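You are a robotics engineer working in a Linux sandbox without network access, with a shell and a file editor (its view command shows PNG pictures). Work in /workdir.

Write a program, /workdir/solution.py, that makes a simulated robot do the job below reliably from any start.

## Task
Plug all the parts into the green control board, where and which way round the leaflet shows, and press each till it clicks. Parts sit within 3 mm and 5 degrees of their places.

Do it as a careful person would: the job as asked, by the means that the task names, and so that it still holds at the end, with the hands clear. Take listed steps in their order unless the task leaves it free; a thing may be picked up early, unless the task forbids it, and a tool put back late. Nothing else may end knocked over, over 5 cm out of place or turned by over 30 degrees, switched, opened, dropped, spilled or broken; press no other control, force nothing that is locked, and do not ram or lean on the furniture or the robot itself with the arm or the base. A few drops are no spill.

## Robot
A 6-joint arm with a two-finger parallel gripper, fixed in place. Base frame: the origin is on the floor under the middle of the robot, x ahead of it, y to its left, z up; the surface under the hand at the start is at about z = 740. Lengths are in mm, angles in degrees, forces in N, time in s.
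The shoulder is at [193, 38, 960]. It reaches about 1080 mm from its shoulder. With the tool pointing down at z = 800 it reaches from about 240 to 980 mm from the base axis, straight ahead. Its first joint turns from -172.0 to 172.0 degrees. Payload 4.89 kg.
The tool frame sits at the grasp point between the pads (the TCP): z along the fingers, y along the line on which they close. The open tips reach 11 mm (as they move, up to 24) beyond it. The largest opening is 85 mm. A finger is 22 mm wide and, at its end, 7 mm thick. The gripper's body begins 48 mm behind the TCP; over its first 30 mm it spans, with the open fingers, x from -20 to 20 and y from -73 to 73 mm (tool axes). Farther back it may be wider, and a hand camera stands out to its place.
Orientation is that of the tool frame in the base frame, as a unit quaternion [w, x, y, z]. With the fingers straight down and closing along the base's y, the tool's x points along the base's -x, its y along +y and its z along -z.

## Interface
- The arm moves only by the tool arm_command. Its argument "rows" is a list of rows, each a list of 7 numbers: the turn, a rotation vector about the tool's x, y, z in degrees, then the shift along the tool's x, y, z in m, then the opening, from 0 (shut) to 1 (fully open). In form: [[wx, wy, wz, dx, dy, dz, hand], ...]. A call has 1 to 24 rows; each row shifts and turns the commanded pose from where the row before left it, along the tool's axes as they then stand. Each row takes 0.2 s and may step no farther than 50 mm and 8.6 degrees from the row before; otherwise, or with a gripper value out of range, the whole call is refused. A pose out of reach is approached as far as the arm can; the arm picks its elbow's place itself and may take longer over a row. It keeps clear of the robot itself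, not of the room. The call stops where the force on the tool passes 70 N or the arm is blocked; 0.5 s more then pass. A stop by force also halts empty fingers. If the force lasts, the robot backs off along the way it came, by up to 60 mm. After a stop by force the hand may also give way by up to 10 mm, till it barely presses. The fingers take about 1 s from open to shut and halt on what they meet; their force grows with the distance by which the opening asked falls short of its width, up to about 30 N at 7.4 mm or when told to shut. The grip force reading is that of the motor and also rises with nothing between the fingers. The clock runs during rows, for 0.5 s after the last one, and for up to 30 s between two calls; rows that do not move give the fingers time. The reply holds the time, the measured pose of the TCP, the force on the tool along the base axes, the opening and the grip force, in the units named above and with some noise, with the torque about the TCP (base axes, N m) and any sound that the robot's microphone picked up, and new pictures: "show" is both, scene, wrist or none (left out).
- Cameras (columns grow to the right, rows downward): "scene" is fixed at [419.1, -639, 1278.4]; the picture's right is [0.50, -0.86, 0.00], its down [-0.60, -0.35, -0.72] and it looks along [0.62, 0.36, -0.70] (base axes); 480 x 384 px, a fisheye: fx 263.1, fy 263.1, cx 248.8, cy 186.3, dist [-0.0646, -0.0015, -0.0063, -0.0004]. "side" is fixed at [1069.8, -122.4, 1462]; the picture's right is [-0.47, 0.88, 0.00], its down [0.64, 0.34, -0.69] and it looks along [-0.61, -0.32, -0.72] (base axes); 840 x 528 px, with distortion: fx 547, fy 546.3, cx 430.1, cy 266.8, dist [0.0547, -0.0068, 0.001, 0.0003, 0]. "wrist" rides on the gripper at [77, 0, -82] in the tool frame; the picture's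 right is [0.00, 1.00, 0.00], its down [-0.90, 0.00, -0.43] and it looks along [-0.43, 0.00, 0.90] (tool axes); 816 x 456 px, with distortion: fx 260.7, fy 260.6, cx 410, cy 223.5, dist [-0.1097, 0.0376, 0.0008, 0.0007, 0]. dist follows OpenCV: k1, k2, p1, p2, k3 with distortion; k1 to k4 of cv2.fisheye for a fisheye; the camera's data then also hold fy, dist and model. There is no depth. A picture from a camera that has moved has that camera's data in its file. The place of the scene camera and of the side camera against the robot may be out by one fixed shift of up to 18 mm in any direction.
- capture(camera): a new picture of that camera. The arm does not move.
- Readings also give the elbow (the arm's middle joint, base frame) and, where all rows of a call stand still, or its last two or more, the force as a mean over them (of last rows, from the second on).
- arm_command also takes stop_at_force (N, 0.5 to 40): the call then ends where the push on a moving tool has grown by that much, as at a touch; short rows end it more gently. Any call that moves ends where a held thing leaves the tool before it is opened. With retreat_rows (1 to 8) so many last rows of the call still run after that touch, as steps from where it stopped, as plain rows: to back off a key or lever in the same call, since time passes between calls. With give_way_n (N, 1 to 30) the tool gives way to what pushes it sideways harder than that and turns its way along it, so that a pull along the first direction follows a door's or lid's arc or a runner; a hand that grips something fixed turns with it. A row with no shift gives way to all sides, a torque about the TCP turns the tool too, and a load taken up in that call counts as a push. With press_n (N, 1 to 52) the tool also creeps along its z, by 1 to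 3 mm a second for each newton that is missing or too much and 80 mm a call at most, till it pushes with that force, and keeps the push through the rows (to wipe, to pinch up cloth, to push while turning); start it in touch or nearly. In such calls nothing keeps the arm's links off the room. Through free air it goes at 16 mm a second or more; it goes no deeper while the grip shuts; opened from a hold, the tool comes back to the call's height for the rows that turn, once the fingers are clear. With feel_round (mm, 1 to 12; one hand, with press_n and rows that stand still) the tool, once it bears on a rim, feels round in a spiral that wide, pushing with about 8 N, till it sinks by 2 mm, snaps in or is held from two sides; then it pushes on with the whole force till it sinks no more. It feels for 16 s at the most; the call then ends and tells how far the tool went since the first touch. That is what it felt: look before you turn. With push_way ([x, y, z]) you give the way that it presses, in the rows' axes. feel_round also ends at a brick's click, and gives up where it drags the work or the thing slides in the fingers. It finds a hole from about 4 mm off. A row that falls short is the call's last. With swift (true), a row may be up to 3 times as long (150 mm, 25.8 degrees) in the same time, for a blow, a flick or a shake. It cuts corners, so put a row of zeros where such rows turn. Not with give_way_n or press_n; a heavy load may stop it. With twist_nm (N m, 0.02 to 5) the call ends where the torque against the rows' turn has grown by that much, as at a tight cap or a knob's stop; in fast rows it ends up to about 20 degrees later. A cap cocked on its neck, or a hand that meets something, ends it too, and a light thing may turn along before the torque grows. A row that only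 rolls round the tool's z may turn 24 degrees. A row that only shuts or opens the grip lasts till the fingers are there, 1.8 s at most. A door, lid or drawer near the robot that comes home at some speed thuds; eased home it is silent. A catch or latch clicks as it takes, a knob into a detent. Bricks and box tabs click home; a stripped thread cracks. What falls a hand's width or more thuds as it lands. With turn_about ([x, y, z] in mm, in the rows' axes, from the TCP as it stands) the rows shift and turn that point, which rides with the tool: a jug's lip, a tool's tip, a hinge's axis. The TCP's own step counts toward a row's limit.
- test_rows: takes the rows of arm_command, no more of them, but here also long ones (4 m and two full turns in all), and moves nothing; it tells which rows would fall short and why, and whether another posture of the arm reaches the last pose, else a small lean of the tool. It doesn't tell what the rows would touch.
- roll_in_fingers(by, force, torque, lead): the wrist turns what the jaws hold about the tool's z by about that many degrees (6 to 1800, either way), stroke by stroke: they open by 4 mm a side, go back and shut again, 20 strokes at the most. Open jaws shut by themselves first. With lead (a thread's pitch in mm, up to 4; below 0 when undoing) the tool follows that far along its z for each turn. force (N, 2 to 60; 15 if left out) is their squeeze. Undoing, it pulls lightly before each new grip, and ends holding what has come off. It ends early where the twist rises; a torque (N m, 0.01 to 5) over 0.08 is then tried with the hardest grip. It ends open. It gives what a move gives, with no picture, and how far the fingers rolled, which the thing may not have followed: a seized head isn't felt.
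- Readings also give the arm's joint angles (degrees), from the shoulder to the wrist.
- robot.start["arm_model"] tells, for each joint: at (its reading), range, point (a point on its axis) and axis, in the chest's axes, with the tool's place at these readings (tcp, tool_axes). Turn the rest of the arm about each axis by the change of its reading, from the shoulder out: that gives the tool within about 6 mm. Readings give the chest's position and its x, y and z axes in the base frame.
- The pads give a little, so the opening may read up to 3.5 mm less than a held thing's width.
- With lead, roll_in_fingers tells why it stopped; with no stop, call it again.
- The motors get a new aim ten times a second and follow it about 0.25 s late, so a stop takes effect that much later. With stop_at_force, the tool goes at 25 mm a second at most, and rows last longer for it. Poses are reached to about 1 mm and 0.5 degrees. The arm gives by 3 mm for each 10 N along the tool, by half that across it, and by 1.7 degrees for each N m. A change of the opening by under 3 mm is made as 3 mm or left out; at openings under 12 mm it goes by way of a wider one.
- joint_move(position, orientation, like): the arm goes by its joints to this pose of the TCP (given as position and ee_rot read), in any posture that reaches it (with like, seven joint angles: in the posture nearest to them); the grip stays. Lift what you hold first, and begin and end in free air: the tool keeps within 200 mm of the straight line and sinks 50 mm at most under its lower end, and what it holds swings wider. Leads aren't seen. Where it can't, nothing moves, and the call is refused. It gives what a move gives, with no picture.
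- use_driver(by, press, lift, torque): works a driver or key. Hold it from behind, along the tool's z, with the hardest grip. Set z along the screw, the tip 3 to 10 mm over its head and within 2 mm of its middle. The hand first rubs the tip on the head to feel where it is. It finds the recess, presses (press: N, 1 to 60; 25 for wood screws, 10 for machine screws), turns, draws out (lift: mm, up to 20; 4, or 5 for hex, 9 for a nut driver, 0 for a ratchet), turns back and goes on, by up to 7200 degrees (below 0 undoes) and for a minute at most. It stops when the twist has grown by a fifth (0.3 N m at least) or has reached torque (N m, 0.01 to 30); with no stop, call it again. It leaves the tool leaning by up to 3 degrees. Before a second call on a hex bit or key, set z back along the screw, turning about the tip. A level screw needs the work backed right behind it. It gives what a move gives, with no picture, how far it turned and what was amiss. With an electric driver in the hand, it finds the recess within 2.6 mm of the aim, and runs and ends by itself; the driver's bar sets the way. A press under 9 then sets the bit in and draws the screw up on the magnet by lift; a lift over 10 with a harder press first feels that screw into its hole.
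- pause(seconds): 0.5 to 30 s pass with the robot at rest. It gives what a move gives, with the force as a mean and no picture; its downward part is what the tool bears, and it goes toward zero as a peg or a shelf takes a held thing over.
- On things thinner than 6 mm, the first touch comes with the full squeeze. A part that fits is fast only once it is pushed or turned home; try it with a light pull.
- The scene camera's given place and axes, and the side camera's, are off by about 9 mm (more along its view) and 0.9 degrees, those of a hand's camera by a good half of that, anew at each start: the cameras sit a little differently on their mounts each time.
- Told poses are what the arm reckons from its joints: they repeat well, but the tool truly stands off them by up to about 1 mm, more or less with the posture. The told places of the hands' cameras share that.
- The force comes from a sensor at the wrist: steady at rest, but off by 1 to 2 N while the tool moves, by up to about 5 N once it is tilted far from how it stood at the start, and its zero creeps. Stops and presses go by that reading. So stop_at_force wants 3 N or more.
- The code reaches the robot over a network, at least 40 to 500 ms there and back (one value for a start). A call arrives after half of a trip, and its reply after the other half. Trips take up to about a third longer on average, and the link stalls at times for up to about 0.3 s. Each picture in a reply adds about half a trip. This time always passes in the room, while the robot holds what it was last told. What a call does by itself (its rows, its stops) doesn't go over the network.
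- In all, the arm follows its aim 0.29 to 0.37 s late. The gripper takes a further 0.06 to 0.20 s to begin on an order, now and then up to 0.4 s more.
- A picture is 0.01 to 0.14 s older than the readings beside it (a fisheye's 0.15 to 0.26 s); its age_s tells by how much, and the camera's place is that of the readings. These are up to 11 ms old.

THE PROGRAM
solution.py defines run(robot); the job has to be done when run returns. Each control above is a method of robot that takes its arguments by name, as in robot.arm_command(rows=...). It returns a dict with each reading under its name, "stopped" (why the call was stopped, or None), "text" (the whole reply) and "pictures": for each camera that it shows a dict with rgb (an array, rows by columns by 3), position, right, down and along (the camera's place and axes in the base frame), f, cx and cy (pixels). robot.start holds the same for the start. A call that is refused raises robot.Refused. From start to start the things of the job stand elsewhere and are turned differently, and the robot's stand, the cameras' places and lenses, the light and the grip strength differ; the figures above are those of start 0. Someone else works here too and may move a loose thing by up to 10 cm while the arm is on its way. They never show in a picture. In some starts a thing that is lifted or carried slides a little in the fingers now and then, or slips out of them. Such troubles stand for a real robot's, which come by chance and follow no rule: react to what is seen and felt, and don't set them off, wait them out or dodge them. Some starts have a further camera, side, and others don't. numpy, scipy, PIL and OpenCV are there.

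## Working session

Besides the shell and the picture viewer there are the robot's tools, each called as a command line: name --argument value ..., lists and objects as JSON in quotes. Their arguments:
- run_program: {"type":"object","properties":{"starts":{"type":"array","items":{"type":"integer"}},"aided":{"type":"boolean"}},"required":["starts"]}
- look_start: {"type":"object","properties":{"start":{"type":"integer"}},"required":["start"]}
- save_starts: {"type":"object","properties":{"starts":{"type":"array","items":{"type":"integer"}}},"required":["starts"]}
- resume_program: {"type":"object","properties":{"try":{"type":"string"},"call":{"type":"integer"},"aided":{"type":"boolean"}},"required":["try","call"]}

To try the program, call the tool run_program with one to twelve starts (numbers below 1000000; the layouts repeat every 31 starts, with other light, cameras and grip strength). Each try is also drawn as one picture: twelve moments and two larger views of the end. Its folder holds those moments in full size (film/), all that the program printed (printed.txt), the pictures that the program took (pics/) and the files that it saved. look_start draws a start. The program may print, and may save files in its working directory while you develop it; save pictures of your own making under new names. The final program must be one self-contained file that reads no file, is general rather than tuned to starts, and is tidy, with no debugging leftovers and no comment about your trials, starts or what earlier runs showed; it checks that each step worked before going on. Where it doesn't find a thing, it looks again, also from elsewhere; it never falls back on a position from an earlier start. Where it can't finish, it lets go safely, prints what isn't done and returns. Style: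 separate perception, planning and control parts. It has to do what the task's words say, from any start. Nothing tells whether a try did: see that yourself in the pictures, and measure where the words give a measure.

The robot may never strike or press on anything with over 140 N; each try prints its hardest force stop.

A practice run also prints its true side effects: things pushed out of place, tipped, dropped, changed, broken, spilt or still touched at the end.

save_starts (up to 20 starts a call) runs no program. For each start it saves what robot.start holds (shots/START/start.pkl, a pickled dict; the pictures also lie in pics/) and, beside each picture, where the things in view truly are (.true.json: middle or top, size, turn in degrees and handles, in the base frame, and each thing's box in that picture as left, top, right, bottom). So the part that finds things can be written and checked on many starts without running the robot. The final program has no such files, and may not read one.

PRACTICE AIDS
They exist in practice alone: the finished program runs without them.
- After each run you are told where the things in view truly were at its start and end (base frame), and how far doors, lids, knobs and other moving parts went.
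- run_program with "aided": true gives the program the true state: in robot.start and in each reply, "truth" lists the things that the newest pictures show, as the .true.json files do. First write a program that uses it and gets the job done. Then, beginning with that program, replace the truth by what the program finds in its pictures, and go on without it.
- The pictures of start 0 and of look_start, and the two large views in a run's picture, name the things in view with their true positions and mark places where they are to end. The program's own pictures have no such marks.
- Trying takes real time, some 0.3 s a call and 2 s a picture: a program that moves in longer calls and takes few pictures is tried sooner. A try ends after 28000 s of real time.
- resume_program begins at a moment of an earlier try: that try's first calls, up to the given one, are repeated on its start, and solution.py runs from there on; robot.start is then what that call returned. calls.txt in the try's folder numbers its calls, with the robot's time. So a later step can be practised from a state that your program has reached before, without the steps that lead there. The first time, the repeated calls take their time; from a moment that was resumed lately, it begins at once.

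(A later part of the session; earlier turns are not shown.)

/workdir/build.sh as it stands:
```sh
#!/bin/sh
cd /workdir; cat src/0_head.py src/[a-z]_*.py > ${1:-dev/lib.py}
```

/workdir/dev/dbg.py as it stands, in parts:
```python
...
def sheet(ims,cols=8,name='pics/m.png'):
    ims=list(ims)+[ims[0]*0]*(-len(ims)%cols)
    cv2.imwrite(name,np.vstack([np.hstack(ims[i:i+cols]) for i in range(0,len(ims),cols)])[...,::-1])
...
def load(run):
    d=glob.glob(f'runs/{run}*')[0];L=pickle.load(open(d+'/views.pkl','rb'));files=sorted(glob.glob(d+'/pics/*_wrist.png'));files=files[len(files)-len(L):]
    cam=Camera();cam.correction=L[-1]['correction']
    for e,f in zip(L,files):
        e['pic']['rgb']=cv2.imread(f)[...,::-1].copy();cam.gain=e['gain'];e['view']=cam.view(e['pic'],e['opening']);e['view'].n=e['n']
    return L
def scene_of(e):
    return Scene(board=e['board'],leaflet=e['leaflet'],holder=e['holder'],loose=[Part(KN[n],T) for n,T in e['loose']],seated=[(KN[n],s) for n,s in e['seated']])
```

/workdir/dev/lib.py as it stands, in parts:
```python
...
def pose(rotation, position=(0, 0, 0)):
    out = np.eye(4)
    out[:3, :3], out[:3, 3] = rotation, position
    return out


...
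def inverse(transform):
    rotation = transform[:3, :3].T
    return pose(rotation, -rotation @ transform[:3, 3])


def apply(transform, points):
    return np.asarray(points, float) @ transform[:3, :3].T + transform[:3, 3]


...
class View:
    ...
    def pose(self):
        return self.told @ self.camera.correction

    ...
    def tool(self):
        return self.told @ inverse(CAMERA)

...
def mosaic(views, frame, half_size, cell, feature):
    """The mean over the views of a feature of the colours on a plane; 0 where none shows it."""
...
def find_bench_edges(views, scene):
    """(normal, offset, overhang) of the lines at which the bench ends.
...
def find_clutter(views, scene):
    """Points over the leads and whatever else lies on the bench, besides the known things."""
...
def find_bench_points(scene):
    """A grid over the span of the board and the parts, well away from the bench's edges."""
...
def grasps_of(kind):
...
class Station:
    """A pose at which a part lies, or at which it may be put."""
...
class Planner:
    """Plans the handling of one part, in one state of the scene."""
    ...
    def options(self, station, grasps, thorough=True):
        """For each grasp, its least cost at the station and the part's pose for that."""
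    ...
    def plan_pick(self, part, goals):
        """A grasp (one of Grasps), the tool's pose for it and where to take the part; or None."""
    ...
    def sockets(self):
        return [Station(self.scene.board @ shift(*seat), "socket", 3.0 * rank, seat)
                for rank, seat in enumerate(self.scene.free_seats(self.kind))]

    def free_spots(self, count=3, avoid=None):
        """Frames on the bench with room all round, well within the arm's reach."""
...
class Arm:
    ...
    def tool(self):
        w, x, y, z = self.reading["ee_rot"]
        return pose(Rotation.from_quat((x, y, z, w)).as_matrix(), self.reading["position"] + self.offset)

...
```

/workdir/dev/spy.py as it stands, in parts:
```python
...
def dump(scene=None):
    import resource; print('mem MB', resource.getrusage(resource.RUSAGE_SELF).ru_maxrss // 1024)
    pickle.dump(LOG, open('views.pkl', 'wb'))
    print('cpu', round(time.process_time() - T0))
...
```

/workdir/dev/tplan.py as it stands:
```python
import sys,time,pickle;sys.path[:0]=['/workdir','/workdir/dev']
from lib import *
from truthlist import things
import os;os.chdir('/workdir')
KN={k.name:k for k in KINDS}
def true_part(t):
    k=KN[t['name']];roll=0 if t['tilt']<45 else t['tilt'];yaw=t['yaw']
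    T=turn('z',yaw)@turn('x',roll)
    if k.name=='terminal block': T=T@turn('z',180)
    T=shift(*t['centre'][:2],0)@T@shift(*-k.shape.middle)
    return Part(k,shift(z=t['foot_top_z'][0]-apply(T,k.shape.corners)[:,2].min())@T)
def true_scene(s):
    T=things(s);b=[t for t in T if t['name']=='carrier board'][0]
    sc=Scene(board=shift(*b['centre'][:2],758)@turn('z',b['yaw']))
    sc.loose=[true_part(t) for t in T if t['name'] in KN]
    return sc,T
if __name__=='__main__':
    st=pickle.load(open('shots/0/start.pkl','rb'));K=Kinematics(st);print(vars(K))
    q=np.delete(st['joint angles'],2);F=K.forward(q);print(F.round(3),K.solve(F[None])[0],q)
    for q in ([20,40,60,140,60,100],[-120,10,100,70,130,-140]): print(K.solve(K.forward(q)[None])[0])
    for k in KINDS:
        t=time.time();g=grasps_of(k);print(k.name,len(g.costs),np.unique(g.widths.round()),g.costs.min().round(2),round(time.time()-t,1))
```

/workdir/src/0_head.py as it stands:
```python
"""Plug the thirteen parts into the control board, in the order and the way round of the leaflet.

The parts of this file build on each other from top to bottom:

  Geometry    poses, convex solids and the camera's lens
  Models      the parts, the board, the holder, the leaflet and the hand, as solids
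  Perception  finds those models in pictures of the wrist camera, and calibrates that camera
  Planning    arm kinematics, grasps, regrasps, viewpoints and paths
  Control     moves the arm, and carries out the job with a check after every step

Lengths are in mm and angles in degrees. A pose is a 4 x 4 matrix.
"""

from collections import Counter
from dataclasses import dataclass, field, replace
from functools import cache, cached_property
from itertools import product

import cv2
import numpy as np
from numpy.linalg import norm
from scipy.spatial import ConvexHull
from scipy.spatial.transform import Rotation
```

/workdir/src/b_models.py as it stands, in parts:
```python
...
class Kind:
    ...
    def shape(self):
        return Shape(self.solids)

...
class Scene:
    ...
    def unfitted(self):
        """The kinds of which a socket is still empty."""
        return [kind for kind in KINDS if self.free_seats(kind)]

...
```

```bash
cd /workdir && sed -n 370,710p src/e_control.py; cat dev/spy.py dev/m_all.py dev/dbg.py dev/t7.py dev/pr.sh
```

```text
                note("found", part.kind.name, part.middle, part.verdict)
                self.admit(part)
            else:
                doubtful.append((strength, point))
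        return doubtful

    def admit(self, part):
        """Add a part to the scene. Of two that would take up the same room, the likelier stays."""
        scene = self.scene
        rivals = [other for other in scene.loose if overlap(part, other) > 0.12]
        scene.loose = [other for other in scene.loose if other not in rivals]
        rivals = [polish(fit_part(other.kind, other.pose, part.views, scene, scene.things()), scene, scene.things())
                  for other in [part, *rivals]] if rivals else [part]
        scene.loose.append(max(rivals, key=lambda other: other.verdict.score))

    def find(self, kind):
        """The loose parts of a kind, one after the other, each just seen where it lies."""
        scene, near, views = self.scene, self.arm.tool[:3, 3], []
        for attempt in range(4):
            seen = False
            known = [part for part in scene.loose if part.kind is kind]
            for part in sorted(known, key=lambda part: -part.verdict.quality if part.verdict else -1):
                if part not in scene.loose:
                    continue
                near, views = part.middle, []
                found = self.study(part, views)
                if found is not None and found.kind is kind:
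                    seen = True
                    yield found
            if seen:
                return
            if attempt == 2:
                for part in list(scene.loose):
                    if part in scene.loose:
                        self.study(part, [])
            near = np.r_[near[:2], scene.bench[2, 3]]
            views = [*views, self.look_at(near, 230, views)]
            if not self.check_board(views[-1]):
                self.refind_board()
            self.search([kind], near, views)

    def study(self, part, views):
        """Look at a part afresh from several sides, and replace it by what lies there, if any."""
        scene = self.scene
        views.append(self.look_at(part.middle, 145))
        self.check_holder(views[-1])
        scene.loose = [other for other in scene.loose if other is part or norm(other.middle - part.middle)
                       > 0.75 * (other.kind.shape.radius + part.kind.shape.radius)]
        things = scene.things(part)
        for kinds, any_tilt in (([part.kind], False), ([part.kind], True), (scene.unfitted, False)):
            views.append(self.look_at(part.middle, 145, views))
            found = [fit_part(part.kind, part.pose, views[-3:], scene, things),
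                     identify(part.middle, views, kinds, scene, part, any_tilt or not
                              lies_flat(part.kind, part.pose, scene) and len(kinds) == 1)]
            best = polish(max(filter(None, found), key=lambda other: other.verdict.score), scene, things)
            note("study", best.kind.name, best.verdict, "up", best.pose[2, :3], "moved", gap(best.pose, part.pose)[0])
            if best.verdict.quality > 0.3 or best.verdict.evidence < 50:
                break
        scene.loose.remove(part)
        if best.verdict.convincing:
            scene.loose.append(best)
            self.review(best, views)
        return best if best in scene.loose else None

    def review(self, part, views):
        """Bring a part's neighbours up to date with the views of it."""
        scene = self.scene
        for other in [other for other in scene.loose if 0 < norm(other.middle - part.middle) < NEIGHBOURHOOD]:
            showing = best_views(views, other.middle, 2)
            if showing and judge(other.kind.shape, other.pose, showing, scene.things(other)).evidence < 50:
                note("gone", other.kind.name, other.middle)
                scene.loose.remove(other)
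        for view in views[-2:]:
            self.take_stock(view, views, [], part.middle)

    def confirm(self, part):
        """See, from just over it, that a part still lies there, and exactly where."""
        view, things = self.view(), self.scene.things(part)
        views = [view] if lies_flat(part.kind, part.pose, self.scene) else [view, *part.views]
        at = settle(part.kind, part.pose, views, self.scene, things, (3, 2, 1.5))
        verdict = judge(part.kind.shape, at, [view], things)
        note("confirm", untwist(inverse(part.pose) @ at), verdict)
        if verdict.outline < 0.25 or max(gap(at, part.pose)) > 5:
            raise Trouble("the part isn't where it was seen")
        part.pose = at

    def check_hold(self, view):
        """Update the held part's pose in the hand. How far it has slid since the last check."""
        hold = self.arm.hold
        at, agreement = hold.imprint.locate(view)
        corners = hold.kind.shape.corners
        slid = norm(apply(at, corners) - apply(hold.in_tool, corners), axis=1).max()
        note("in hand", untwist(at @ inverse(hold.in_tool))[1], apply(at, hold.kind.shape.middle) - apply(hold.in_tool, hold.kind.shape.middle), agreement, "down", view.tool[2, :3] * -1)
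        if agreement < 0.25:
            raise Trouble("the part has turned in the fingers")
        if slid > 0.7:
            hold.in_tool = at
        return slid


class Fitter:
    """Carries out the job, part by part."""

    def __init__(self, robot):
        self.scene = Scene()
        self.arm = Arm(robot, self.scene)
        self.scout = Scout(self.arm, self.scene)

    def planner(self, kind, without=None):
        return Planner(self.arm.kinematics, self.scene, kind, without)

    def do_job(self):
        """Fit all the parts, check them, and leave the hand clear over the bench."""
        for attempt in range(3):
            try:
                self.scout.survey()
                break
            except Trouble as trouble:
                print(f"While looking round: {trouble}")
        else:
            return
        for _ in range(2):
            for kind in KINDS:
                while self.scene.free_seats(kind) and self.arm.hold is None and self.fit(kind):
                    pass
            try:
                self.scout.inspect()
            except Trouble as trouble:
                print(f"While checking the board: {trouble}")
            if not self.scene.unfitted:
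                break

    def fit(self, kind):
        """Bring one more part of this kind into a socket. Whether that worked."""
        before = len(self.scene.seated)
        for _ in range(HANDLINGS):
            try:
                self.handle(kind)
            except Trouble as trouble:
                print(f"{kind.name}: {trouble}")
                self.free_hand()
            if len(self.scene.seated) > before:
                self.scene.tried.clear()
                return True
        return False

    def handle(self, kind):
        """Pick a part up once, and take it to its socket or to a place for a better grasp."""
        part = None
        for part in self.scout.find(kind):
            seat = self.scene.seat_under(part)
            if seat is not None:
                return self.press_with_fingertips(part, seat)
            planner = self.planner(kind, part)
            plan = planner.plan_pick(part, planner.sockets())
            if plan is not None:
                return self.carry(part, *plan)
        if part is None:
            raise Trouble("it wasn't found")
        self.make_room(part)

    def make_room(self, part):
        """Move the nearest part that can be moved away from one that can't be grasped."""
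        others = [other for other in self.scene.loose if 0 < norm(other.middle - part.middle) < 130]
        for other in sorted(others, key=lambda other: norm(other.middle - part.middle)):
            other = self.scout.study(other, []) if other in self.scene.loose else None
            if other is not None:
                planner = self.planner(other.kind, other)
                plan = planner.plan_pick(other, planner.rests_at(planner.free_spots(avoid=part.middle)))
                if plan is not None:
                    return self.carry(other, *plan)
        raise Trouble("there is no way to grasp it")

    def carry(self, part, grasp, tool, station):
        note("plan", part.kind.name, station.role, grasp.widths, grasp.costs, grasp.press_costs, "lean", angle_between(tool[:3, 2], -UP),
             "then", angle_between((station.pose @ grasp.tools[0])[:3, 2], -UP), "tips", lowest_tip(tool, grasp.widths[0]) - self.scene.bench[2, 3])
        self.pick(part, grasp, tool)
        if station.role == "socket":
            self.plug_in(station)
        else:
            self.set_down(station)

    # ---- taking a part ----

    def pick(self, part, grasp, tool):
        arm, scene, width = self.arm, self.scene, grasp.widths[0]
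        from_part = inverse(part.pose) @ tool
        arm.command = open_width(width, "source")
        arm.travel(hover_over(tool))
        self.scout.confirm(part)
        tool = part.pose @ from_part
        scene.tried.append(tool)
        arm.move(hover_over(tool, 24))
        arm.correct(0.5)
        if arm.creep(hover_over(tool, 2)) > 1:
            raise Trouble("the fingers met something on the way down")
        room = lowest_tip(tool, width) - scene.bench[2, 3]
        bench = arm.touch_down(4 + room) if room < 2.5 else None
        note("touch", room, None if bench is None else bench - scene.bench[2, 3])
        if bench is not None:
            if bench - scene.bench[2, 3] > 2.5:
                raise Trouble("the fingers stand on something beside the part")
            tool = shift(z=bench - scene.bench[2, 3]) @ tool
        arm.move(tool)
        arm.correct(0.5)
        arm.set_opening(0)
        note("grip", arm.opening, width, arm.reading["force"], untwist(inverse(tool) @ arm.tool))
        if abs(arm.opening - width) > 2.5:
            raise Trouble(f"the fingers closed to {arm.opening:.1f} mm, not {width:.1f}")
        scene.loose.remove(part)
        hold = arm.hold = Hold(part.kind, grasp)
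        hold.in_tool = twist(untwist(inverse(arm.tool) @ tool) * (0, 1, 0, 1, 0, 1)) @ hold.in_tool
        hold.imprint = Imprint(part.kind.shape, hold.in_tool, self.scout.view())
        arm.move(hover_over(tool), 6)

    # ---- setting it somewhere ----

    def arrive(self, station):
        """Bring the held part over a station. Returns its pose there, and the view from above."""
        arm, hold, scene = self.arm, self.arm.hold, self.scene
        on_board = inverse(scene.board) @ station.pose
        for attempt in range(3):
            arm.travel(hover_over(station.pose @ inverse(hold.in_tool)))
            view = self.scout.view()
            slid = self.scout.check_hold(view)
            if station.role == "socket":
                before = scene.board
                if not self.scout.check_board(view) and attempt == 0:
                    self.scout.refind_board()
                station = replace(station, pose=scene.board @ on_board)
                slid = max(slid, *gap(before, scene.board))
            elif station.role == "pocket":
                before = scene.holder
                if not self.scout.check_holder(view):
                    raise Trouble("the holder has been moved")
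                scene.holder = refine(HOLDER, before, [view], (0.1, 0.1, 1, 2, 2, 0.3), self.scout.things_in(view))
                note("holder", untwist(inverse(before) @ scene.holder))
                station = replace(station, pose=scene.holder @ inverse(before) @ station.pose)
            wanted = hover_over(station.pose @ inverse(hold.in_tool))
            if slid > 2.5:
                station = self.planner(hold.kind).plan_put(hold.grasp, [station])
                if station is None:
                    raise Trouble("the part can't be set there as it is now held")
                on_board = inverse(scene.board) @ station.pose
                wanted = hover_over(station.pose @ inverse(hold.in_tool))
            if max(gap(arm.aim, wanted)) < 15:
                return station.pose @ inverse(hold.in_tool)
        raise Trouble("the part or its place keeps moving")

    def enter(self, tool, entry):
        """Lower the held part into a socket or pocket. How far it stays above its place."""
        arm = self.arm
        arm.move(shift(z=entry + 16) @ tool, 8)
        if arm.creep(shift(z=entry + 2.5) @ tool) > 1:
            return entry
        arm.correct(0.25)
        arm.creep(shift(z=-3) @ tool, 1.5)
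        for feel in (0.0, 3.0):
            if (arm.tool - tool)[2, 3] > 2.8:
                note("enter", (arm.tool - tool)[:3, 3] @ self.scene.board[:3, :3])
                arm.press(GUIDE_FORCE, feel)
        return (arm.tool - tool)[2, 3]

    def plug_in(self, station):
        arm, hold = self.arm, self.arm.hold
        on_board = inverse(self.scene.board) @ station.pose
        for _ in range(3):
            tool = self.arrive(replace(station, pose=self.scene.board @ on_board))
            clicks = arm.clicks
            if self.enter(tool, hold.kind.entry) < 3.5 and arm.clicks == clicks:
                arm.press_home()
            note("pressed", hold.kind.name, arm.clicks > clicks, "part in seat frame", untwist(inverse(self.scene.board @ shift(*station.seat)) @ arm.tool @ hold.in_tool @ inverse(pose(on_board[:3, :3]))))
            if arm.clicks > clicks or (arm.tool - tool)[2, 3] < 0.5 and arm.resists_pull():
                self.scene.seated.append((hold.kind, station.seat))
                return self.let_go("socket")
            arm.move(hover_over(arm.aim), 5)
        raise Trouble("the part doesn't go into its socket")

    def set_down(self, station):
        arm, hold = self.arm, self.arm.hold
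        tool = self.arrive(station)
        if station.role == "pocket":
            height = self.enter(tool, 11.0)
        else:
            arm.move(hover_over(tool, 28))
            height = arm.creep(hover_over(tool, 3))
            height = height + 3 if height else arm.creep(hover_over(tool, -4), 0.8) - 4
        note("set down", station.role, height)
        if height > 6:
            self.scene.clutter = np.vstack([self.scene.clutter, station.pose[:3, 3] + 20 * UP])
            raise Trouble("something is in the way where the part was to be set down")
        self.scene.loose.append(Part(hold.kind, arm.tool @ hold.in_tool))
        self.let_go(station.role)

    def let_go(self, role):
        arm = self.arm
        width, arm.hold = arm.hold.width, None
        arm.set_opening(open_width(width, role))
        arm.move(hover_over(arm.aim, 14), 3)
        arm.move(hover_over(arm.aim, HOVER - 14))

    def press_with_fingertips(self, part, seat):
        """Press home a part that already stands in its socket."""
        arm, scene = self.arm, self.scene
        tool = self.planner(part.kind, part).plan_press(part.pose)
        if tool is None:
            raise Trouble("the fingertips can't reach the part's top")
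        arm.command = 0.0
        arm.travel(hover_over(tool))
        self.scout.confirm(part)
        arm.creep(shift(z=-8) @ tool, 2.5)
        clicked = arm.press_home()
        proud = lowest_tip(arm.tool, 0) - scene.board[2, 3] - seat[2] - part.kind.shape.high[2]
        note("fingertips", clicked, proud)
        arm.move(hover_over(tool), 8)
        if not clicked and proud > 0.7:
            raise Trouble("the part doesn't click")
        scene.loose.remove(part)
        scene.seated.append((part.kind, seat))

    def free_hand(self):
        """After some trouble: set down what the hand holds, and rise clear."""
        arm = self.arm
        for _ in range(3):
            try:
                if arm.hold is None:
                    if arm.command == 0 and arm.opening > 2:
                        arm.set_opening(open_width(arm.opening, "source"))
                    return arm.move(hover_over(arm.aim, max(0, self.scene.bench[2, 3] + 90 - arm.aim[2, 3])), 5)
                arm.move(hover_over(arm.aim, max(0, self.scene.bench[2, 3] + 90 - arm.aim[2, 3])), 5)
                planner = self.planner(arm.hold.kind)
                station = planner.plan_put(arm.hold.grasp, planner.rests_at(planner.free_spots()))
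                if station is None:
                    raise Trouble("there is nowhere to set the part down")
                self.set_down(station)
            except Trouble as trouble:
                print(f"While freeing the hand: {trouble}")


# ---------------- development only ----------------
import pickle, time, sys, traceback
np.set_printoptions(precision=2, suppress=True, linewidth=200)
LOG = []
T0 = time.process_time()
class Spy:
    def __init__(s, robot): s._r = robot; s.start = robot.start; s.Refused = robot.Refused; s.n = 0; s.truth = robot.start.get('truth')
    def arm_command(s, **k):
        r = s._r.arm_command(**k); s.n += 1
        if r.get('pictures'): s.truth = r.get('truth')
        opts = {a: b for a, b in k.items() if a not in ('rows', 'push_way')}
        if (r['stopped'] and 'as was asked' not in r['stopped']) or r.get('heard') or k.get('press_n', 0) > 1:
            print(f"   #{s.n} t{r['time_s']} {opts} heard={r.get('heard')} went={r.get('the tool went since the first touch')} F={r['force']} w={r['grip_width']} :: {str(r['stopped'])[:100]}")
        return r
_view = Scout.view
def view(self):
    pic = {}
    orig = self.arm.picture
    def picture():
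        pic['p'] = orig(); return pic['p']
    self.arm.picture = picture
    try: v = _view(self)
    finally: del self.arm.picture
    sc = self.scene; v.n = self.arm.robot.n
    LOG.append(dict(n=v.n, who=[f.name for f in traceback.extract_stack()[-5:-1]], pic={k: x for k, x in pic['p'].items() if k != 'rgb'}, opening=self.arm.opening,
                    correction=self.camera.correction.copy(), gain=self.camera.gain.copy(), board=sc.board, leaflet=sc.leaflet, holder=sc.holder,
                    loose=[(p.kind.name, p.pose) for p in sc.loose], seated=[(k.name, s) for k, s in sc.seated],
                    hold=None if self.arm.hold is None else (self.arm.hold.kind.name, self.arm.hold.in_tool), truth=self.arm.robot.truth,
                    offset=self.arm.offset.copy(), miss=untwist(inverse(self.arm.aim) @ self.arm.tool), time=self.arm.reading['time_s']))
    if self.arm.hold is not None and self.arm.robot.truth:
        h = self.arm.hold; mid = apply(v.tool @ h.in_tool, h.kind.shape.middle)
        c = [t for t in self.arm.robot.truth if t['name'] == h.kind.name and 'centre' in t]
        if c:
            t = min(c, key=lambda t: norm(t['centre'] - mid)); T = v.tool @ h.in_tool
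            print(f'  v{len(LOG) - 1} TRUE-held d(tool)', (t['centre'] - mid) @ v.tool[:3, :3], 'tilt', t.get('tilt'), f'vs {angle_between(T[:3, 2], UP):.1f} yaw', t.get('yaw'), f'vs {heading(T[:3, 0]):.1f}')
    return v
Scout.view = view
def dump(scene=None):
    import resource; print('mem MB', resource.getrusage(resource.RUSAGE_SELF).ru_maxrss // 1024)
    pickle.dump(LOG, open('views.pkl', 'wb'))
    print('cpu', round(time.process_time() - T0))
def note(*a):
    def f(x):
        if isinstance(x, Verdict): return f'[ev {x.evidence:.0f} c {x.colour:.2f} o {x.outline:.2f} q {x.quality:.2f} f {x.faint:.2f}]'
        if isinstance(x, float): return f'{x:.2f}'
        return str(x)
    print(f'  v{len(LOG) - 1}', *map(f, a))
_fit = Fitter.fit
def fit(self, kind):
    print('==', kind.name, 'call', self.arm.robot.n, 't', self.arm.reading['time_s'], 'loose', len(self.scene.loose), 'cpu', round(time.process_time() - T0))
    if not _fit(self, kind): raise SystemExit
    return True
Fitter.fit = fit
def run(robot):
    robot = Spy(robot); fitter = Fitter(robot)
    try: fitter.do_job()
    except SystemExit: pass
    finally:
        print(' ' * 3000)
        dump(); print('DONE', len(fitter.scene.seated))
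import sys,time,pickle,os,json;sys.path[:0]=['/workdir','/workdir/dev'];os.chdir('/workdir')
from lib import *
from tplan import true_part,true_scene,KN,things as truth_things
np.set_printoptions(precision=2,suppress=True,linewidth=160)
def crop(view,P,half,n):
    P=np.array(P,float);al=unit(P-view.origin);r=view.pose[:3,0];r=unit(r-al*(r@al));d=np.cross(al,r)
    g=(np.arange(n)+.5-n/2)*2*half/n;u,v=np.meshgrid(g,g)
    im,seen=view.sample(P+u[...,None]*r+v[...,None]*d);im[~seen]*=(1,.6,.6)
    im=((im.clip(0,255)/255.)**.75*255).astype(np.uint8)
    def to(Q):
        e=Q-view.origin;e=e/(e@al)[:,None]*norm(P-view.origin)
        return np.c_[e@r,e@d]*n/2/half+n/2-.5
    return im,to
def overlay(view,shape,T,half=None,n=236,things=(),text=''):
    im,to=crop(view,apply(T,shape.middle),half or shape.radius*1.25,n)
    tr=trace_outline(shape,T,view,1.5,things);P,w=tr.points,tr.weights
    for q,ww in zip(to(apply(T,P)),w): cv2.circle(im,(int(q[0]*16),int(q[1]*16)),15,(int(255*(1-ww)),int(255*ww),int(255*ww)),-1,cv2.LINE_AA,4)
    for i,t in enumerate(text.split('\n')): cv2.putText(im,t,(3,12+13*i),0,.4,(255,255,0),1,cv2.LINE_AA)
    return im
def sheet(ims,cols=8,name='pics/m.png'):
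    ims=list(ims)+[ims[0]*0]*(-len(ims)%cols)
    cv2.imwrite(name,np.vstack([np.hstack(ims[i:i+cols]) for i in range(0,len(ims),cols)])[...,::-1])
import glob
def load(run):
    d=glob.glob(f'runs/{run}*')[0];L=pickle.load(open(d+'/views.pkl','rb'));files=sorted(glob.glob(d+'/pics/*_wrist.png'));files=files[len(files)-len(L):]
    cam=Camera();cam.correction=L[-1]['correction']
    for e,f in zip(L,files):
        e['pic']['rgb']=cv2.imread(f)[...,::-1].copy();cam.gain=e['gain'];e['view']=cam.view(e['pic'],e['opening']);e['view'].n=e['n']
    return L
def scene_of(e):
    return Scene(board=e['board'],leaflet=e['leaflet'],holder=e['holder'],loose=[Part(KN[n],T) for n,T in e['loose']],seated=[(KN[n],s) for n,s in e['seated']])
from dbg import *
from scipy.spatial import Delaunay
LF=pickle.load(open('dev/leaflets.pkl','rb'))
K=Kinematics(pickle.load(open('shots/0/start.pkl','rb')))
def desc(T): return '%s%2.0f'%('H' if T[2,0]>0 else 'L',angle_between(T[:3,2],-UP))
ONLY=os.environ.get('ONLY')
def scene(s):
    sc,T=true_scene(s);sc.leaflet,sc.holder=LF[s];sc.clutter=np.zeros((0,3))
    hull=Delaunay(np.vstack([[p.middle[:2] for p in sc.loose],apply(sc.board,BOARD.corners)[:,:2]]))
    g=apply(sc.bench,np.array(list(product(range(-400,401,20),range(-400,401,20),[0]))));sc.bench_points=g[hull.find_simplex(g[:,:2])>=0]
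    return sc
if __name__=='__main__':
  for s in map(int,sys.argv[1:]):
    t0=time.time();sc=scene(s)
    out=[];cur=shift(400,0,1050)@turn('y',180)
    for k in KINDS:
        for _ in k.seats:
            cands=[p for p in sc.loose if p.kind is k]
            if not cands: out.append(k.name[:4]+':absent');continue
            part=cands[0];txt=k.name[:4]+':'
            if ONLY and k.name[:4] not in ONLY: sc.loose.remove(part);sc.seated.append((k,sc.free_seats(k)[0]));continue
            for leg in range(4):
                P=Planner(K,sc,k,part);r=P.plan_pick(part,P.sockets())
                if r is None: txt+='***FAIL(r=%d)'%norm(part.middle[:2]-K.base[:2]);sc.loose.remove(part);sc.seated.append((k,sc.free_seats(k)[0]));break
                g,tool,st=r;put=st.pose@g.tools[0]
                c1=P.costs(tool[None],g.widths,'source')[0];c2=P.options(st,g)[0][0]
                txt+='%s%s>%s%s'%('xyz'[np.abs(g.tools[0][:3,1]).argmax()],desc(tool),desc(put),'' if st.role=='socket' else '['+st.role+']')
                if c1+c2+g.costs[0]>7.5: txt+='(%.1f,%.1f,%.1f)'%(c1,g.costs[0],c2)
                if Navigator(K,sc,g.widths[0]+20).route(cur,hover_over(tool)) is None: txt+='!R1'
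                sc.loose.remove(part)
                if Navigator(K,sc,g.widths[0],apply(inverse(g.tools[0]),k.shape.corners)).route(hover_over(tool),hover_over(put)) is None: txt+='!R2'
                cur=hover_over(put)
                if st.role=='socket': sc.seated.append((k,st.seat));break
                part=Part(k,st.pose);sc.loose.append(part)
            out.append(txt)
    print(s,' '.join(out),round(time.time()-t0),flush=True)
#!/bin/sh
# compact log
sed -e 's/; the commanded pose is now.*//' -e "s/{'press_n': /P/; s/'feel_round': /f/; s/stopped in row [0-9]*: //; s/it sank and bears again, or is held from two sides/sank/" $1 | grep -v "^\.\?\s*$" | cut -c1-170
```

```bash
cd /workdir && ./build.sh && cat > dev/t13.py <<'EOF'
from dbg import *
from t7 import K
ims=[]
for run in sys.argv[1:]:
    L=load(run)
    sv=[e for e in L if 'survey' in e['who'] or 'search' in e['who'] and 'find' not in e['who'] or 'find_workplace' in e['who']]
    last=max(i for i,e in enumerate(L) if 'survey' in e['who'])
    views=[e['view'] for e in L[:last+1] if 'feel_board' not in e['who']]
    sc=scene_of(L[last+1]); sc.edges=find_bench_edges(views[:8],sc)
    sc.clutter=find_clutter(views,sc); sc.bench_points=find_bench_points(sc)
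    print(run,len(views),len(sc.clutter),len(sc.bench_points),len(sc.loose))
    s2=scene_of(L[-1]); s2.edges,s2.clutter,s2.bench_points=sc.edges,sc.clutter,sc.bench_points
    kind=s2.unfitted[0]; part=[p for p in s2.loose if p.kind is kind][0]
    P=Planner(K,s2,kind,part)
    sp=P.free_spots(6); print(kind.name,part.middle,part.pose[2,:3],[s[:2,3] for s in sp])
    c,_=P.options(Station(part.pose,'source'),grasps_of(kind)); print('usable',np.isfinite(c).sum(),c.min())
    t=time.time(); r=P.plan_pick(part,P.sockets()); print(r is not None,time.time()-t)
    im=mosaic(views,sc.bench,430,1.0,lambda c:c).clip(0,255).astype(np.uint8).copy()
    px=lambda p:np.int32(apply(inverse(sc.bench),p)[...,:2]+430)
    for q in px(sc.clutter): cv2.circle(im,q,0,(255,0,0),-1)
    for q in px(sc.bench_points): cv2.circle(im,q,2,(0,255,255),-1)
    for s in sp: cv2.circle(im,px(s[:3,3]),20,(0,255,0),2)
    for p in s2.loose: cv2.circle(im,px(p.middle),int(p.kind.shape.radius),(255,255,0) if p is not part else (255,0,255),1)
    ims.append(im[::-1])
    pickle.dump((s2.edges,s2.clutter,s2.bench_points),open(f'dev/extra_{run}.pkl','wb'))
sheet(ims,2)
EOF
python3 dev/t13.py 014_start0 014_start3 014_start5
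```

```text
014_start0 11 7525 569 13
radio module [ 631.76 -294.6   750.14] [0. 1. 0.] []
usable 2065 0.17829476406824962
False 0.22522997856140137
014_start3 10 6406 453 13
radio module [294.08 785.27 749.29] [0. 1. 0.] []
usable 630 0.26901111389050447
False 0.2115645408630371
014_start5 16 6720 557 14
relay [ 505.16 -691.51  747.71] [0. 1. 0.] []
usable 5213 0.19250529815146716
False 0.6723315715789795
```

View /workdir/pics/m.png

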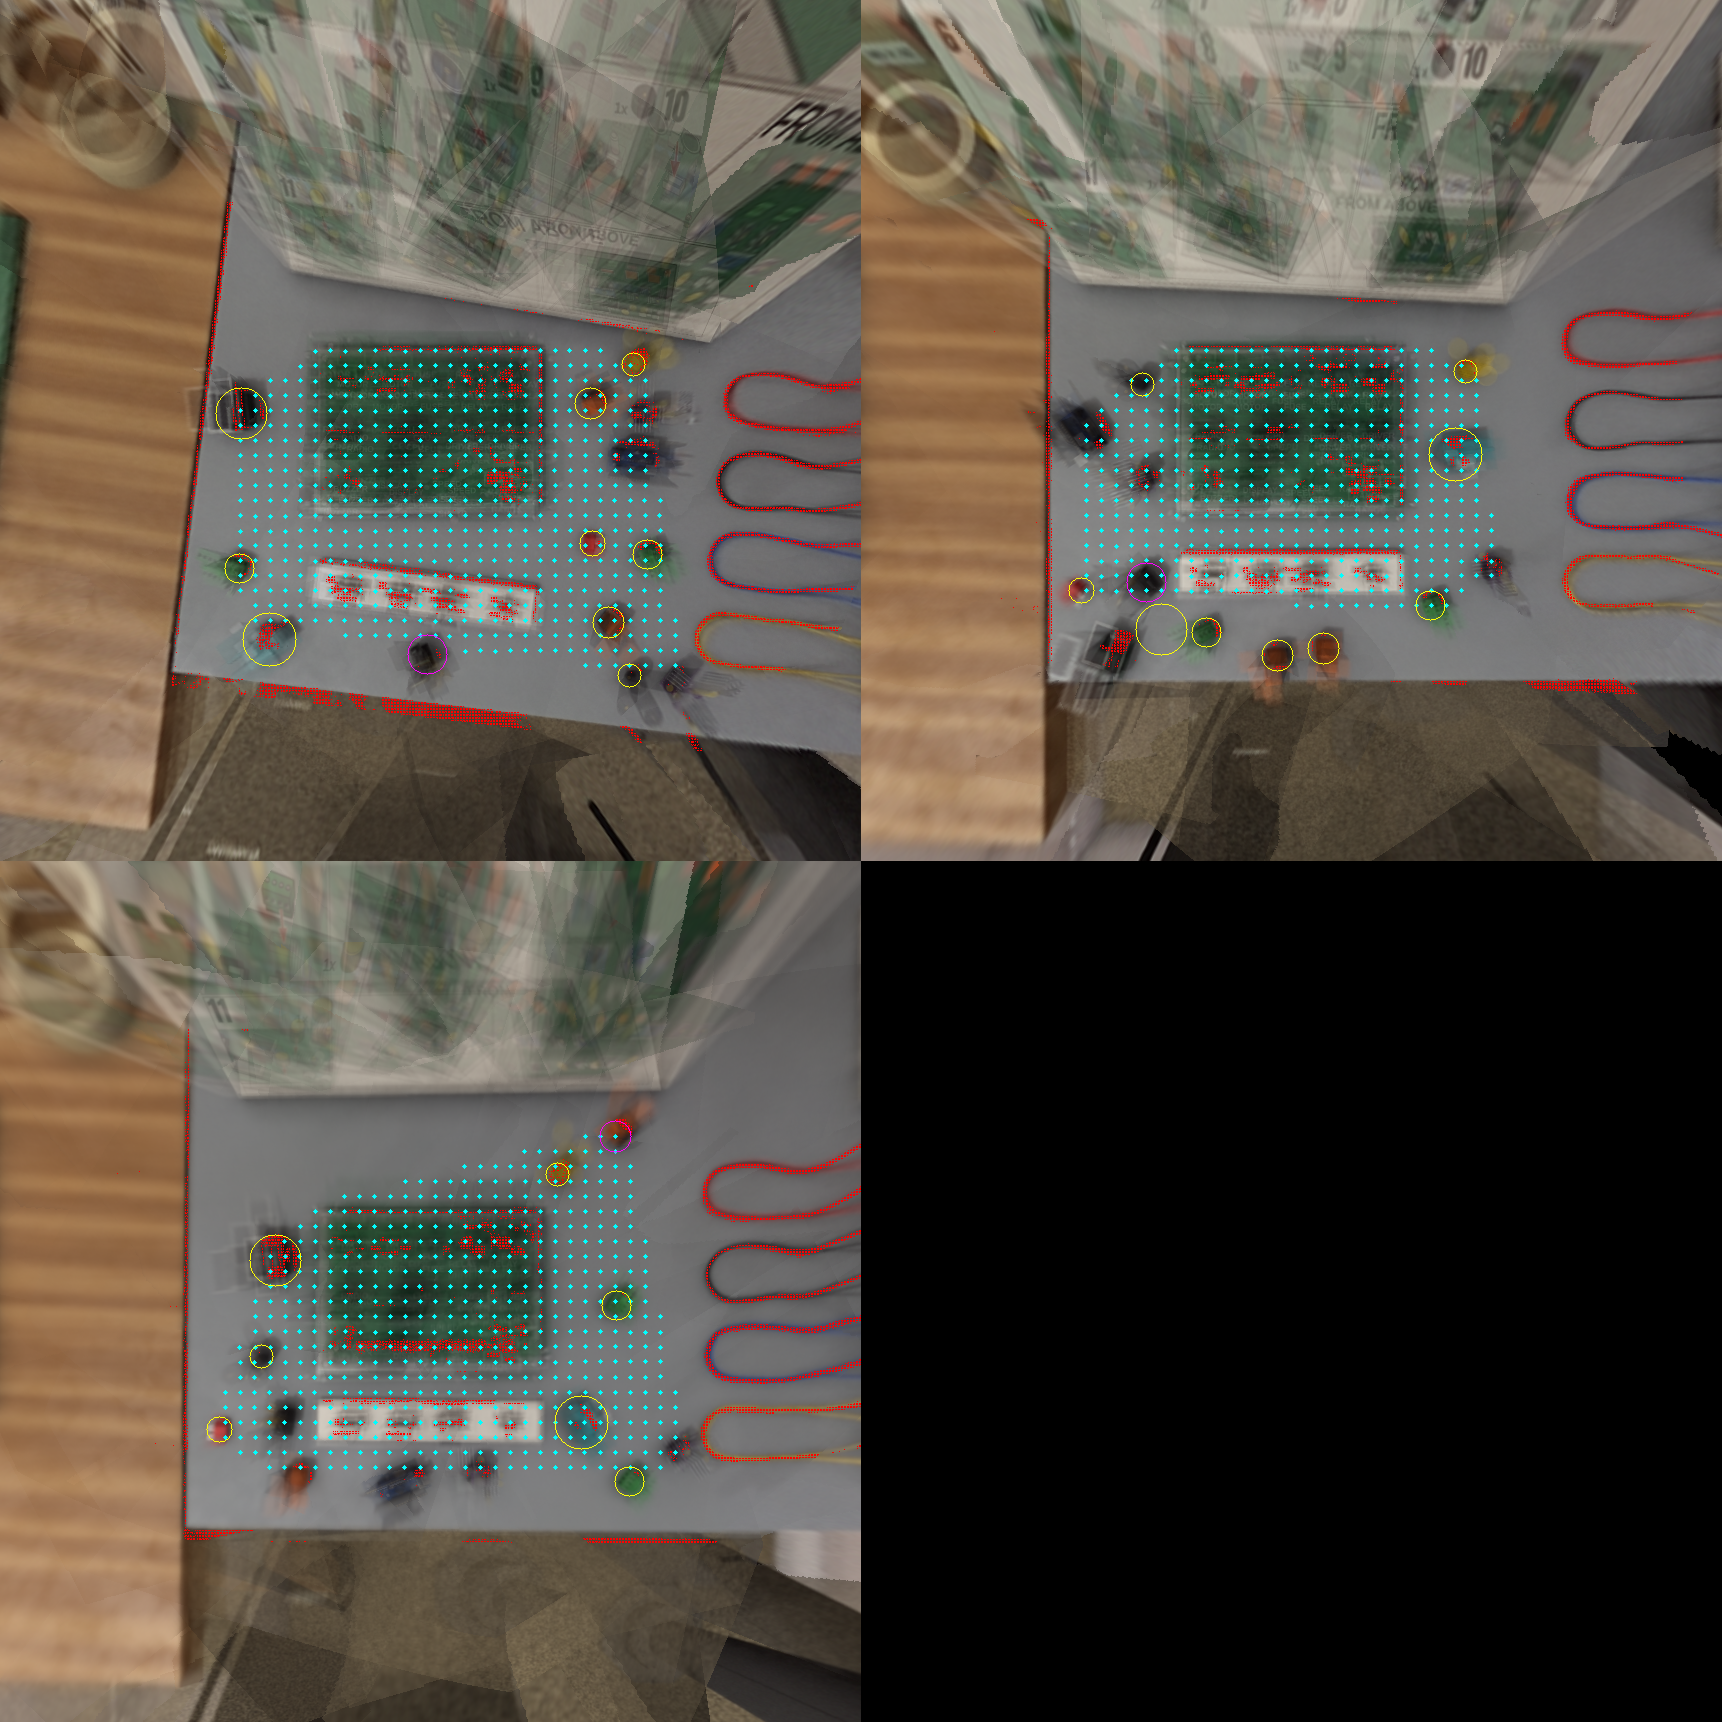

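```bash
cd /workdir && for r in runs/01[34]*; do echo $r; grep -h "felt\|calibrated" $r/printed.txt; done; cat > /tmp/a.py <<'EOF'
import sys;sys.path.insert(0,'/workdir/dev')
from dbg import *
for d in sorted(glob.glob('runs/01[34]*')):
    try: L=pickle.load(open(d+'/views.pkl','rb'))
    except Exception: continue
    t=[[x for x in e['truth'] if 'board' in x['name']] for e in L if e['truth']]
    t=[x for x in t if x]
    print(d,t[0][0] if t else None)
    z=np.array([e['board'][2,3] for e in L]); print(np.round(z[np.r_[True,np.diff(z)!=0]],1)[4:])
EOF
python3 /tmp/a.py; dev/pr.sh runs/014_start5*/printed.txt | head -70
```

```text
runs/013_start0
  v8 felt 757.93 758.63
  v8 calibrated 61 [-0.09 -0.41 -0.22 -1.44  1.35  4.31] [ 655.83 -516.81  758.55]
runs/013_start3
  v8 felt 757.34 758.01
  v8 calibrated 56 [ 0.05 -0.06  0.39 -3.79  0.85  4.31] [445.86 640.69 757.91]
runs/013_start5
  v8 felt 755.71 758.18
  v8 calibrated 52 [ -0.33   0.01  -0.33  -6.65   3.38 -14.82] [ 690.19 -534.71  758.05]
runs/013_start8
  v8 felt 756.67 757.07
  v8 calibrated 62 [ 0.24  0.02 -0.34 -0.57  0.95 -7.75] [ 777.46 -482.43  756.98]
runs/014_start0
  v8 felt 757.98 758.66
  v8 calibrated 61 [-0.12 -0.42 -0.2  -1.41  1.24  4.42] [ 655.81 -516.87  758.4 ]
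runs/014_start1
  v8 felt 757.39 757.91
  v8 calibrated 57 [-0.24 -0.17  0.28  2.44  1.96 -0.09] [ 600.48 -491.21  757.68]
runs/014_start3
  v8 felt 757.27 757.89
  v8 calibrated 56 [ 0.1  -0.16  0.55 -3.6   0.89  4.5 ] [445.79 640.64 757.66]
runs/014_start5
  v8 felt 755.51 758.06
  v8 calibrated 41 [ -0.07  -0.07   0.07  -6.69   3.39 -13.73] [ 690.02 -535.3   756.32]
runs/013_start0 {'name': 'carrier board', 'centre': [656.0, -517.0, 759.0], 'size': [220.0, 160.0, 38.0], 'yaw': -173.0, 'tilt': 0, 'foot_top_z': [740.0, 778.0]}
[758.5 758.5 758.6 758.5 758.7 759.  759.2]
runs/013_start3 {'name': 'carrier board', 'centre': [446.0, 640.0, 759.0], 'size': [220.0, 160.0, 38.0], 'yaw': -90.0, 'tilt': 0, 'foot_top_z': [740.0, 778.0]}
[758.  758.1 758.  757.9 758.  757.8 758.6]
runs/013_start5 {'name': 'carrier board', 'centre': [690.0, -534.0, 759.0], 'size': [220.0, 160.0, 38.0], 'yaw': -179.0, 'tilt': 0, 'foot_top_z': [740.0, 778.0]}
[758.1 758.1 758.2 758.  758.2 758.4 758.4 758.2 758.1 757.9 758.  758.1 757.9 757.9 757.9 758.  758. ]
runs/013_start8 {'name': 'carrier board', 'centre': [778.0, -482.0, 759.0], 'size': [220.0, 160.0, 38.0], 'yaw': 176.0, 'tilt': 0, 'foot_top_z': [740.0, 778.0]}
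[757.2 757.3 757.1 757.  757.8 757.3 757.4 757.4 757.1 757.  757.  757.9 756.8 756.9 757.  757.1 757.9 757. ]
runs/014_start0 {'name': 'carrier board', 'centre': [656.0, -517.0, 759.0], 'size': [220.0, 160.0, 38.0], 'yaw': -173.0, 'tilt': 0, 'foot_top_z': [740.0, 778.0]}
[758.5 758.5 758.7 758.4 758.5 758.8 759.2]
runs/014_start1 {'name': 'carrier board', 'centre': [600.0, -492.0, 759.0], 'size': [220.0, 160.0, 38.0], 'yaw': -179.0, 'tilt': 0, 'foot_top_z': [740.0, 778.0]}
[757.5 757.8 757.9 757.7 757.9 758.1 757.9 758.  757.9 757.8 757.9 757.5 758.1 757.7 757.9 757.6 757.4 757.5 758.5 757.5 757.9]
runs/014_start3 {'name': 'carrier board', 'centre': [446.0, 640.0, 759.0], 'size': [220.0, 160.0, 38.0], 'yaw': -90.0, 'tilt': 0, 'foot_top_z': [740.0, 778.0]}
[757.8 757.9 757.9 757.7 757.7 758.  758.4]
runs/014_start5 {'name': 'carrier board', 'centre': [690.0, -534.0, 759.0], 'size': [220.0, 160.0, 38.0], 'yaw': -179.0, 'tilt': 0, 'foot_top_z': [740.0, 778.0]}
[758.  758.  758.1 756.3 756.9 757.4 757.  756.8 756.8 758.1]
  v8 board [ 0.01 -0.03 -0.4   0.49] 7
  v8 felt 755.51 758.06
  v8 calibrated 41 [ -0.07  -0.07   0.07  -6.69   3.39 -13.73] [ 690.02 -535.3   756.32]
  v8 found terminal block [ 503.88 -523.29  744.76] [ev 1388 c 0.63 o 0.66 q 0.42 f 0.59]
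  v8 found distance sensor [ 537.58 -405.96  745.25] [ev 3126 c 0.76 o 0.74 q 0.57 f 0.37]
  v8 found display module [ 845.12 -565.98  747.62] [ev 2258 c 0.68 o 0.69 q 0.47 f 0.13]
  v8 found buzzer [ 821.92 -417.84  747.82] [ev 575 c 0.72 o 0.51 q 0.37 f 0.40]
  v8 found processor module [ 718.32 -345.34  747.47] [ev 2009 c 0.52 o 0.43 q 0.22 f 0.21]
  v8 found speed knob [ 562.98 -651.75  746.8 ] [ev 1462 c 0.77 o 0.70 q 0.54 f 0.40]
  v8 found motor driver [ 643.13 -355.64  748.82] [ev 359 c 0.74 o 0.65 q 0.48 f 0.39]
  v9 found terminal block [ 489.62 -347.3   744.76] [ev 1380 c 0.64 o 0.69 q 0.44 f 0.61]
  v10 found buzzer [ 857.69 -469.36  746.77] [ev 482 c 0.66 o 0.83 q 0.54 f 0.40]
  v11 found relay [ 821.87 -349.37  745.92] [ev 1403 c 0.63 o 0.62 q 0.39 f 0.40]
  v11 found blade fuse [ 900.12 -396.01  740.67] [ev 739 c 0.53 o 0.67 q 0.35 f 0.50]
  v11 found radio module [ 837.05 -405.35  747.22] [ev 971 c 0.75 o 0.74 q 0.56 f 0.40]
  v12 found relay [ 505.1  -691.47  745.92] [ev 1612 c 0.67 o 0.71 q 0.47 f 0.40]
  v16 found motor driver [ 442.69 -379.85  748.82] [ev 223 c 0.66 o 0.45 q 0.30 f 0.48]
== processor module call 40 t 120.5 loose 14 cpu 33
  v18 study processor module [ev 2336 c 0.55 o 0.48 q 0.26 f 0.25] up [-0.  0.  1.] moved 1.51
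  v19 study processor module [ev 2457 c 0.53 o 0.55 q 0.29 f 0.35] up [-0. -0.  1.] moved 0.60
  v20 study processor module [ev 2458 c 0.53 o 0.57 q 0.30 f 0.34] up [-0.  0.  1.] moved 0.51
  v20 plan processor module socket [19.7] [0.43] [0.3] lean 0.00 then 0.00 tips 8.47
  v21 confirm [-0.    0.   -2.32  1.87 -2.    0.  ] [ev -3978 c 0.12 o 0.01 q 0.00 f 0.06]
processor module: the part isn't where it was seen
  v23 study processor module [ev -4482 c 0.12 o 0.00 q 0.00 f 0.02] up [-0. -0.  1.] moved 0.10
  v24 board [0. 0. 0. 0.] 0
  v25 refind [ 0.06 -0.49 -0.68  0.55] 12
  v25 found processor module [ 769.82 -344.59  748.02] [ev 1801 c 0.47 o 0.60 q 0.28 f 0.29]
  v27 study processor module [ev 2339 c 0.55 o 0.54 q 0.29 f 0.25] up [0. 0. 1.] moved 0.51
  v28 study processor module [ev 2408 c 0.53 o 0.56 q 0.30 f 0.32] up [-0.  0.  1.] moved 0.31
  v28 plan processor module socket [19.7] [0.43] [0.3] lean 0.00 then 0.00 tips 8.47
  v29 confirm [ 0.   -0.    0.04  0.13  0.33  0.  ] [ev 2050 c 0.54 o 0.53 q 0.29 f 0.40]
  v29 touch 8.47 None
  v29 grip 19.60 19.70 [-0.4, -0.3, 0.4] [ 0.36 -0.02  0.24 -0.27 -0.33  0.28]
  v30 TRUE-held d(tool) [ 0.83 -0.54 -1.33] tilt 0 vs 0.2 yaw 30.0 vs 29.7
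  v31 TRUE-held d(tool) [ 1.2   0.21 -0.94] tilt 1 vs 0.4 yaw -180.0 vs -179.7
  v31 in hand 0.00 [0. 0. 0.] 0.648926 down [-0.01 -0.    1.  ]
  v31 board [0.02 0.56 0.47 0.51] 7
  v31 enter [-0.28 -0.21  3.38]
   #88 t241.9 P10.0} heard=snap went=None F=[-2.4, 1.6, 8.9] w=19.6 :: None
  v31 pressed processor module True part in seat frame [ 0.23  0.09 -0.08 -0.53 -0.08 -0.62]
== motor driver call 91 t 246.8 loose 13 cpu 56
  v33 study motor driver [ev 528 c 0.67 o 0.61 q 0.41 f 0.59] up [-0.  0.  1.] moved 1.24
  v33 plan motor driver socket [17.8] [0.5] [0.26] lean 0.00 then 0.00 tips 7.54
  v34 confirm [ 0.    0.    0.7  -0.44  0.32  0.  ] [ev 401 c 0.59 o 0.32 q 0.19 f 0.51]
  v34 touch 7.54 None
  v34 grip 16.70 17.80 [-0.7, 0.0, 1.0] [-0.22 -0.35 -0.18 -0.03  0.09  0.02]
  v35 TRUE-held d(tool) [ 1.83  0.01 -1.46] tilt 0 vs 0.2 yaw -176.0 vs -175.6
  v36 TRUE-held d(tool) [ 2.08  0.38 -0.73] tilt 1 vs 0.4 yaw -179.0 vs -179.4
  v36 in hand 0.00 [0. 0. 0.] 0.94686365 down [0.01 0.01 1.  ]
  v36 board [ 0.04  0.15  0.28 -0.4 ] 6
  v36 enter [-0.64  0.25  4.79]
   #116 t295.0 P10.0} heard=None went=None F=[2.0, 1.3, 9.6] w=16.7 :: None
  v36 enter [-0.54  0.25  4.79]
   #117 t299.4 P10.0, f3.0} heard=snap went=[0.6, 0.8, -4.5] F=[-0.3, -0.9, 0.2] w=16.7 :: sank
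  v36 pressed motor driver True part in seat frame [ 0.23 -0.47 -0.7  -0.99 -0.79 -0.03]
== motor driver call 120 t 303.9 loose 12 cpu 64
  v38 study motor driver [ev 420 c 0.67 o 0.65 q 0.43 f 0.46] up [-0. -0.  1.] moved 0.82
  v38 plan motor driver socket [17.8] [0.5] [0.26] lean 0.00 then 0.00 tips 7.54
  v39 confirm [0.   0.   1.07 0.91 0.16 0.  ] [ev 386 c 0.51 o 0.32 q 0.16 f 0.56]
  v39 touch 7.54 None
  v39 grip 16.70 17.80 [-0.9, 0.0, 1.2] [ 0.4  -0.12  0.09 -0.01 -0.03 -0.36]
  v40 TRUE-held d(tool) [-0.28 -0.32 -1.78] tilt 0 vs 0.5 yaw -146.0 vs -145.5
  v41 TRUE-held d(tool) [ 0.02  0.06 -1.32] tilt 1 vs 0.4 yaw -180.0 vs -179.7
  v41 in hand 0.00 [0. 0. 0.] 0.7209068 down [0.01 0.   1.  ]
  v41 board [-0.13  0.24 -0.28 -0.21] 3
   #144 t346.0 P20.0} heard=snap went=None F=[-4.3, 5.4, 18.5] w=16.7 :: None
  v41 pressed motor driver True part in seat frame [-0.   -0.12 -0.11  0.52 -0.14 -0.11]
== radio module call 148 t 353.4 loose 11 cpu 66
  v43 study radio module [ev 2091 c 0.81 o 0.71 q 0.58 f 0.43] up [-0.  1.  0.] moved 0.76
```

```bash
cd /workdir && ls runs/014_start5*; sed -n 18,34p runs/014_start5*/calls.txt | cut -c1-400; echo; sed -n 18,34p runs/014_start1*/calls.txt | cut -c1-400
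```

```text
calls.txt
film
film.png
pics
printed.txt
solution.py
views.pkl
18 51.7 s arm_command
19 52.7 s arm_command
20 55.3 s arm_command
21 59.4 s arm_command
22 60.8 s arm_command
23 74.2 s arm_command
24 75.2 s arm_command
25 80.6 s arm_command
26 81.6 s arm_command
27 85.6 s arm_command
28 86.6 s arm_command
29 87.6 s arm_command
30 95.5 s arm_command
31 96.6 s arm_command
32 101.6 s arm_command
33 102.6 s arm_command
34 108.7 s arm_command

18 50.8 s arm_command
19 52.0 s arm_command
20 54.9 s arm_command
21 58.1 s arm_command
22 59.7 s arm_command
23 75.3 s arm_command
24 76.5 s arm_command
25 82.1 s arm_command
26 83.3 s arm_command
27 90.1 s arm_command
28 91.3 s arm_command
29 101.3 s arm_command
30 102.6 s arm_command
31 112.4 s arm_command
32 113.6 s arm_command
33 117.0 s arm_command
34 118.2 s arm_command
```

```bash
cd /workdir && for r in runs/01[34]*; do echo $r $(grep -h " touch " $r/printed.txt | grep -v None | awk '{print $3"/"$4}'); done; cat > /tmp/a.py <<'EOF'
import sys;sys.path.insert(0,'/workdir/dev')
from dbg import *
ims=[]
for r in ('014_start5','014_start1'):
    L=load(r)
    e=[e for e in L if 'feel_board' in e['who']][0]
    print(e['opening'],e['miss'],e['view'].tool[:3,3])
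    ims.append(e['pic']['rgb'])
sheet(ims,1)
EOF
python3 /tmp/a.py
```

```text
runs/013_start0
runs/013_start3
runs/013_start5
runs/013_start8 0.78/0.46 0.50/0.09
runs/014_start0
runs/014_start1 0.60/-0.20 2.17/0.30 0.60/0.19
runs/014_start3
runs/014_start5
0.0 [-0.23 -0.    0.29 -0.22 -0.41 -0.17] [ 645.77 -510.54  818.38]
0.0 [-0.    0.   -0.05 -0.04  0.46 -0.36] [ 554.9  -466.94  818.43]
```

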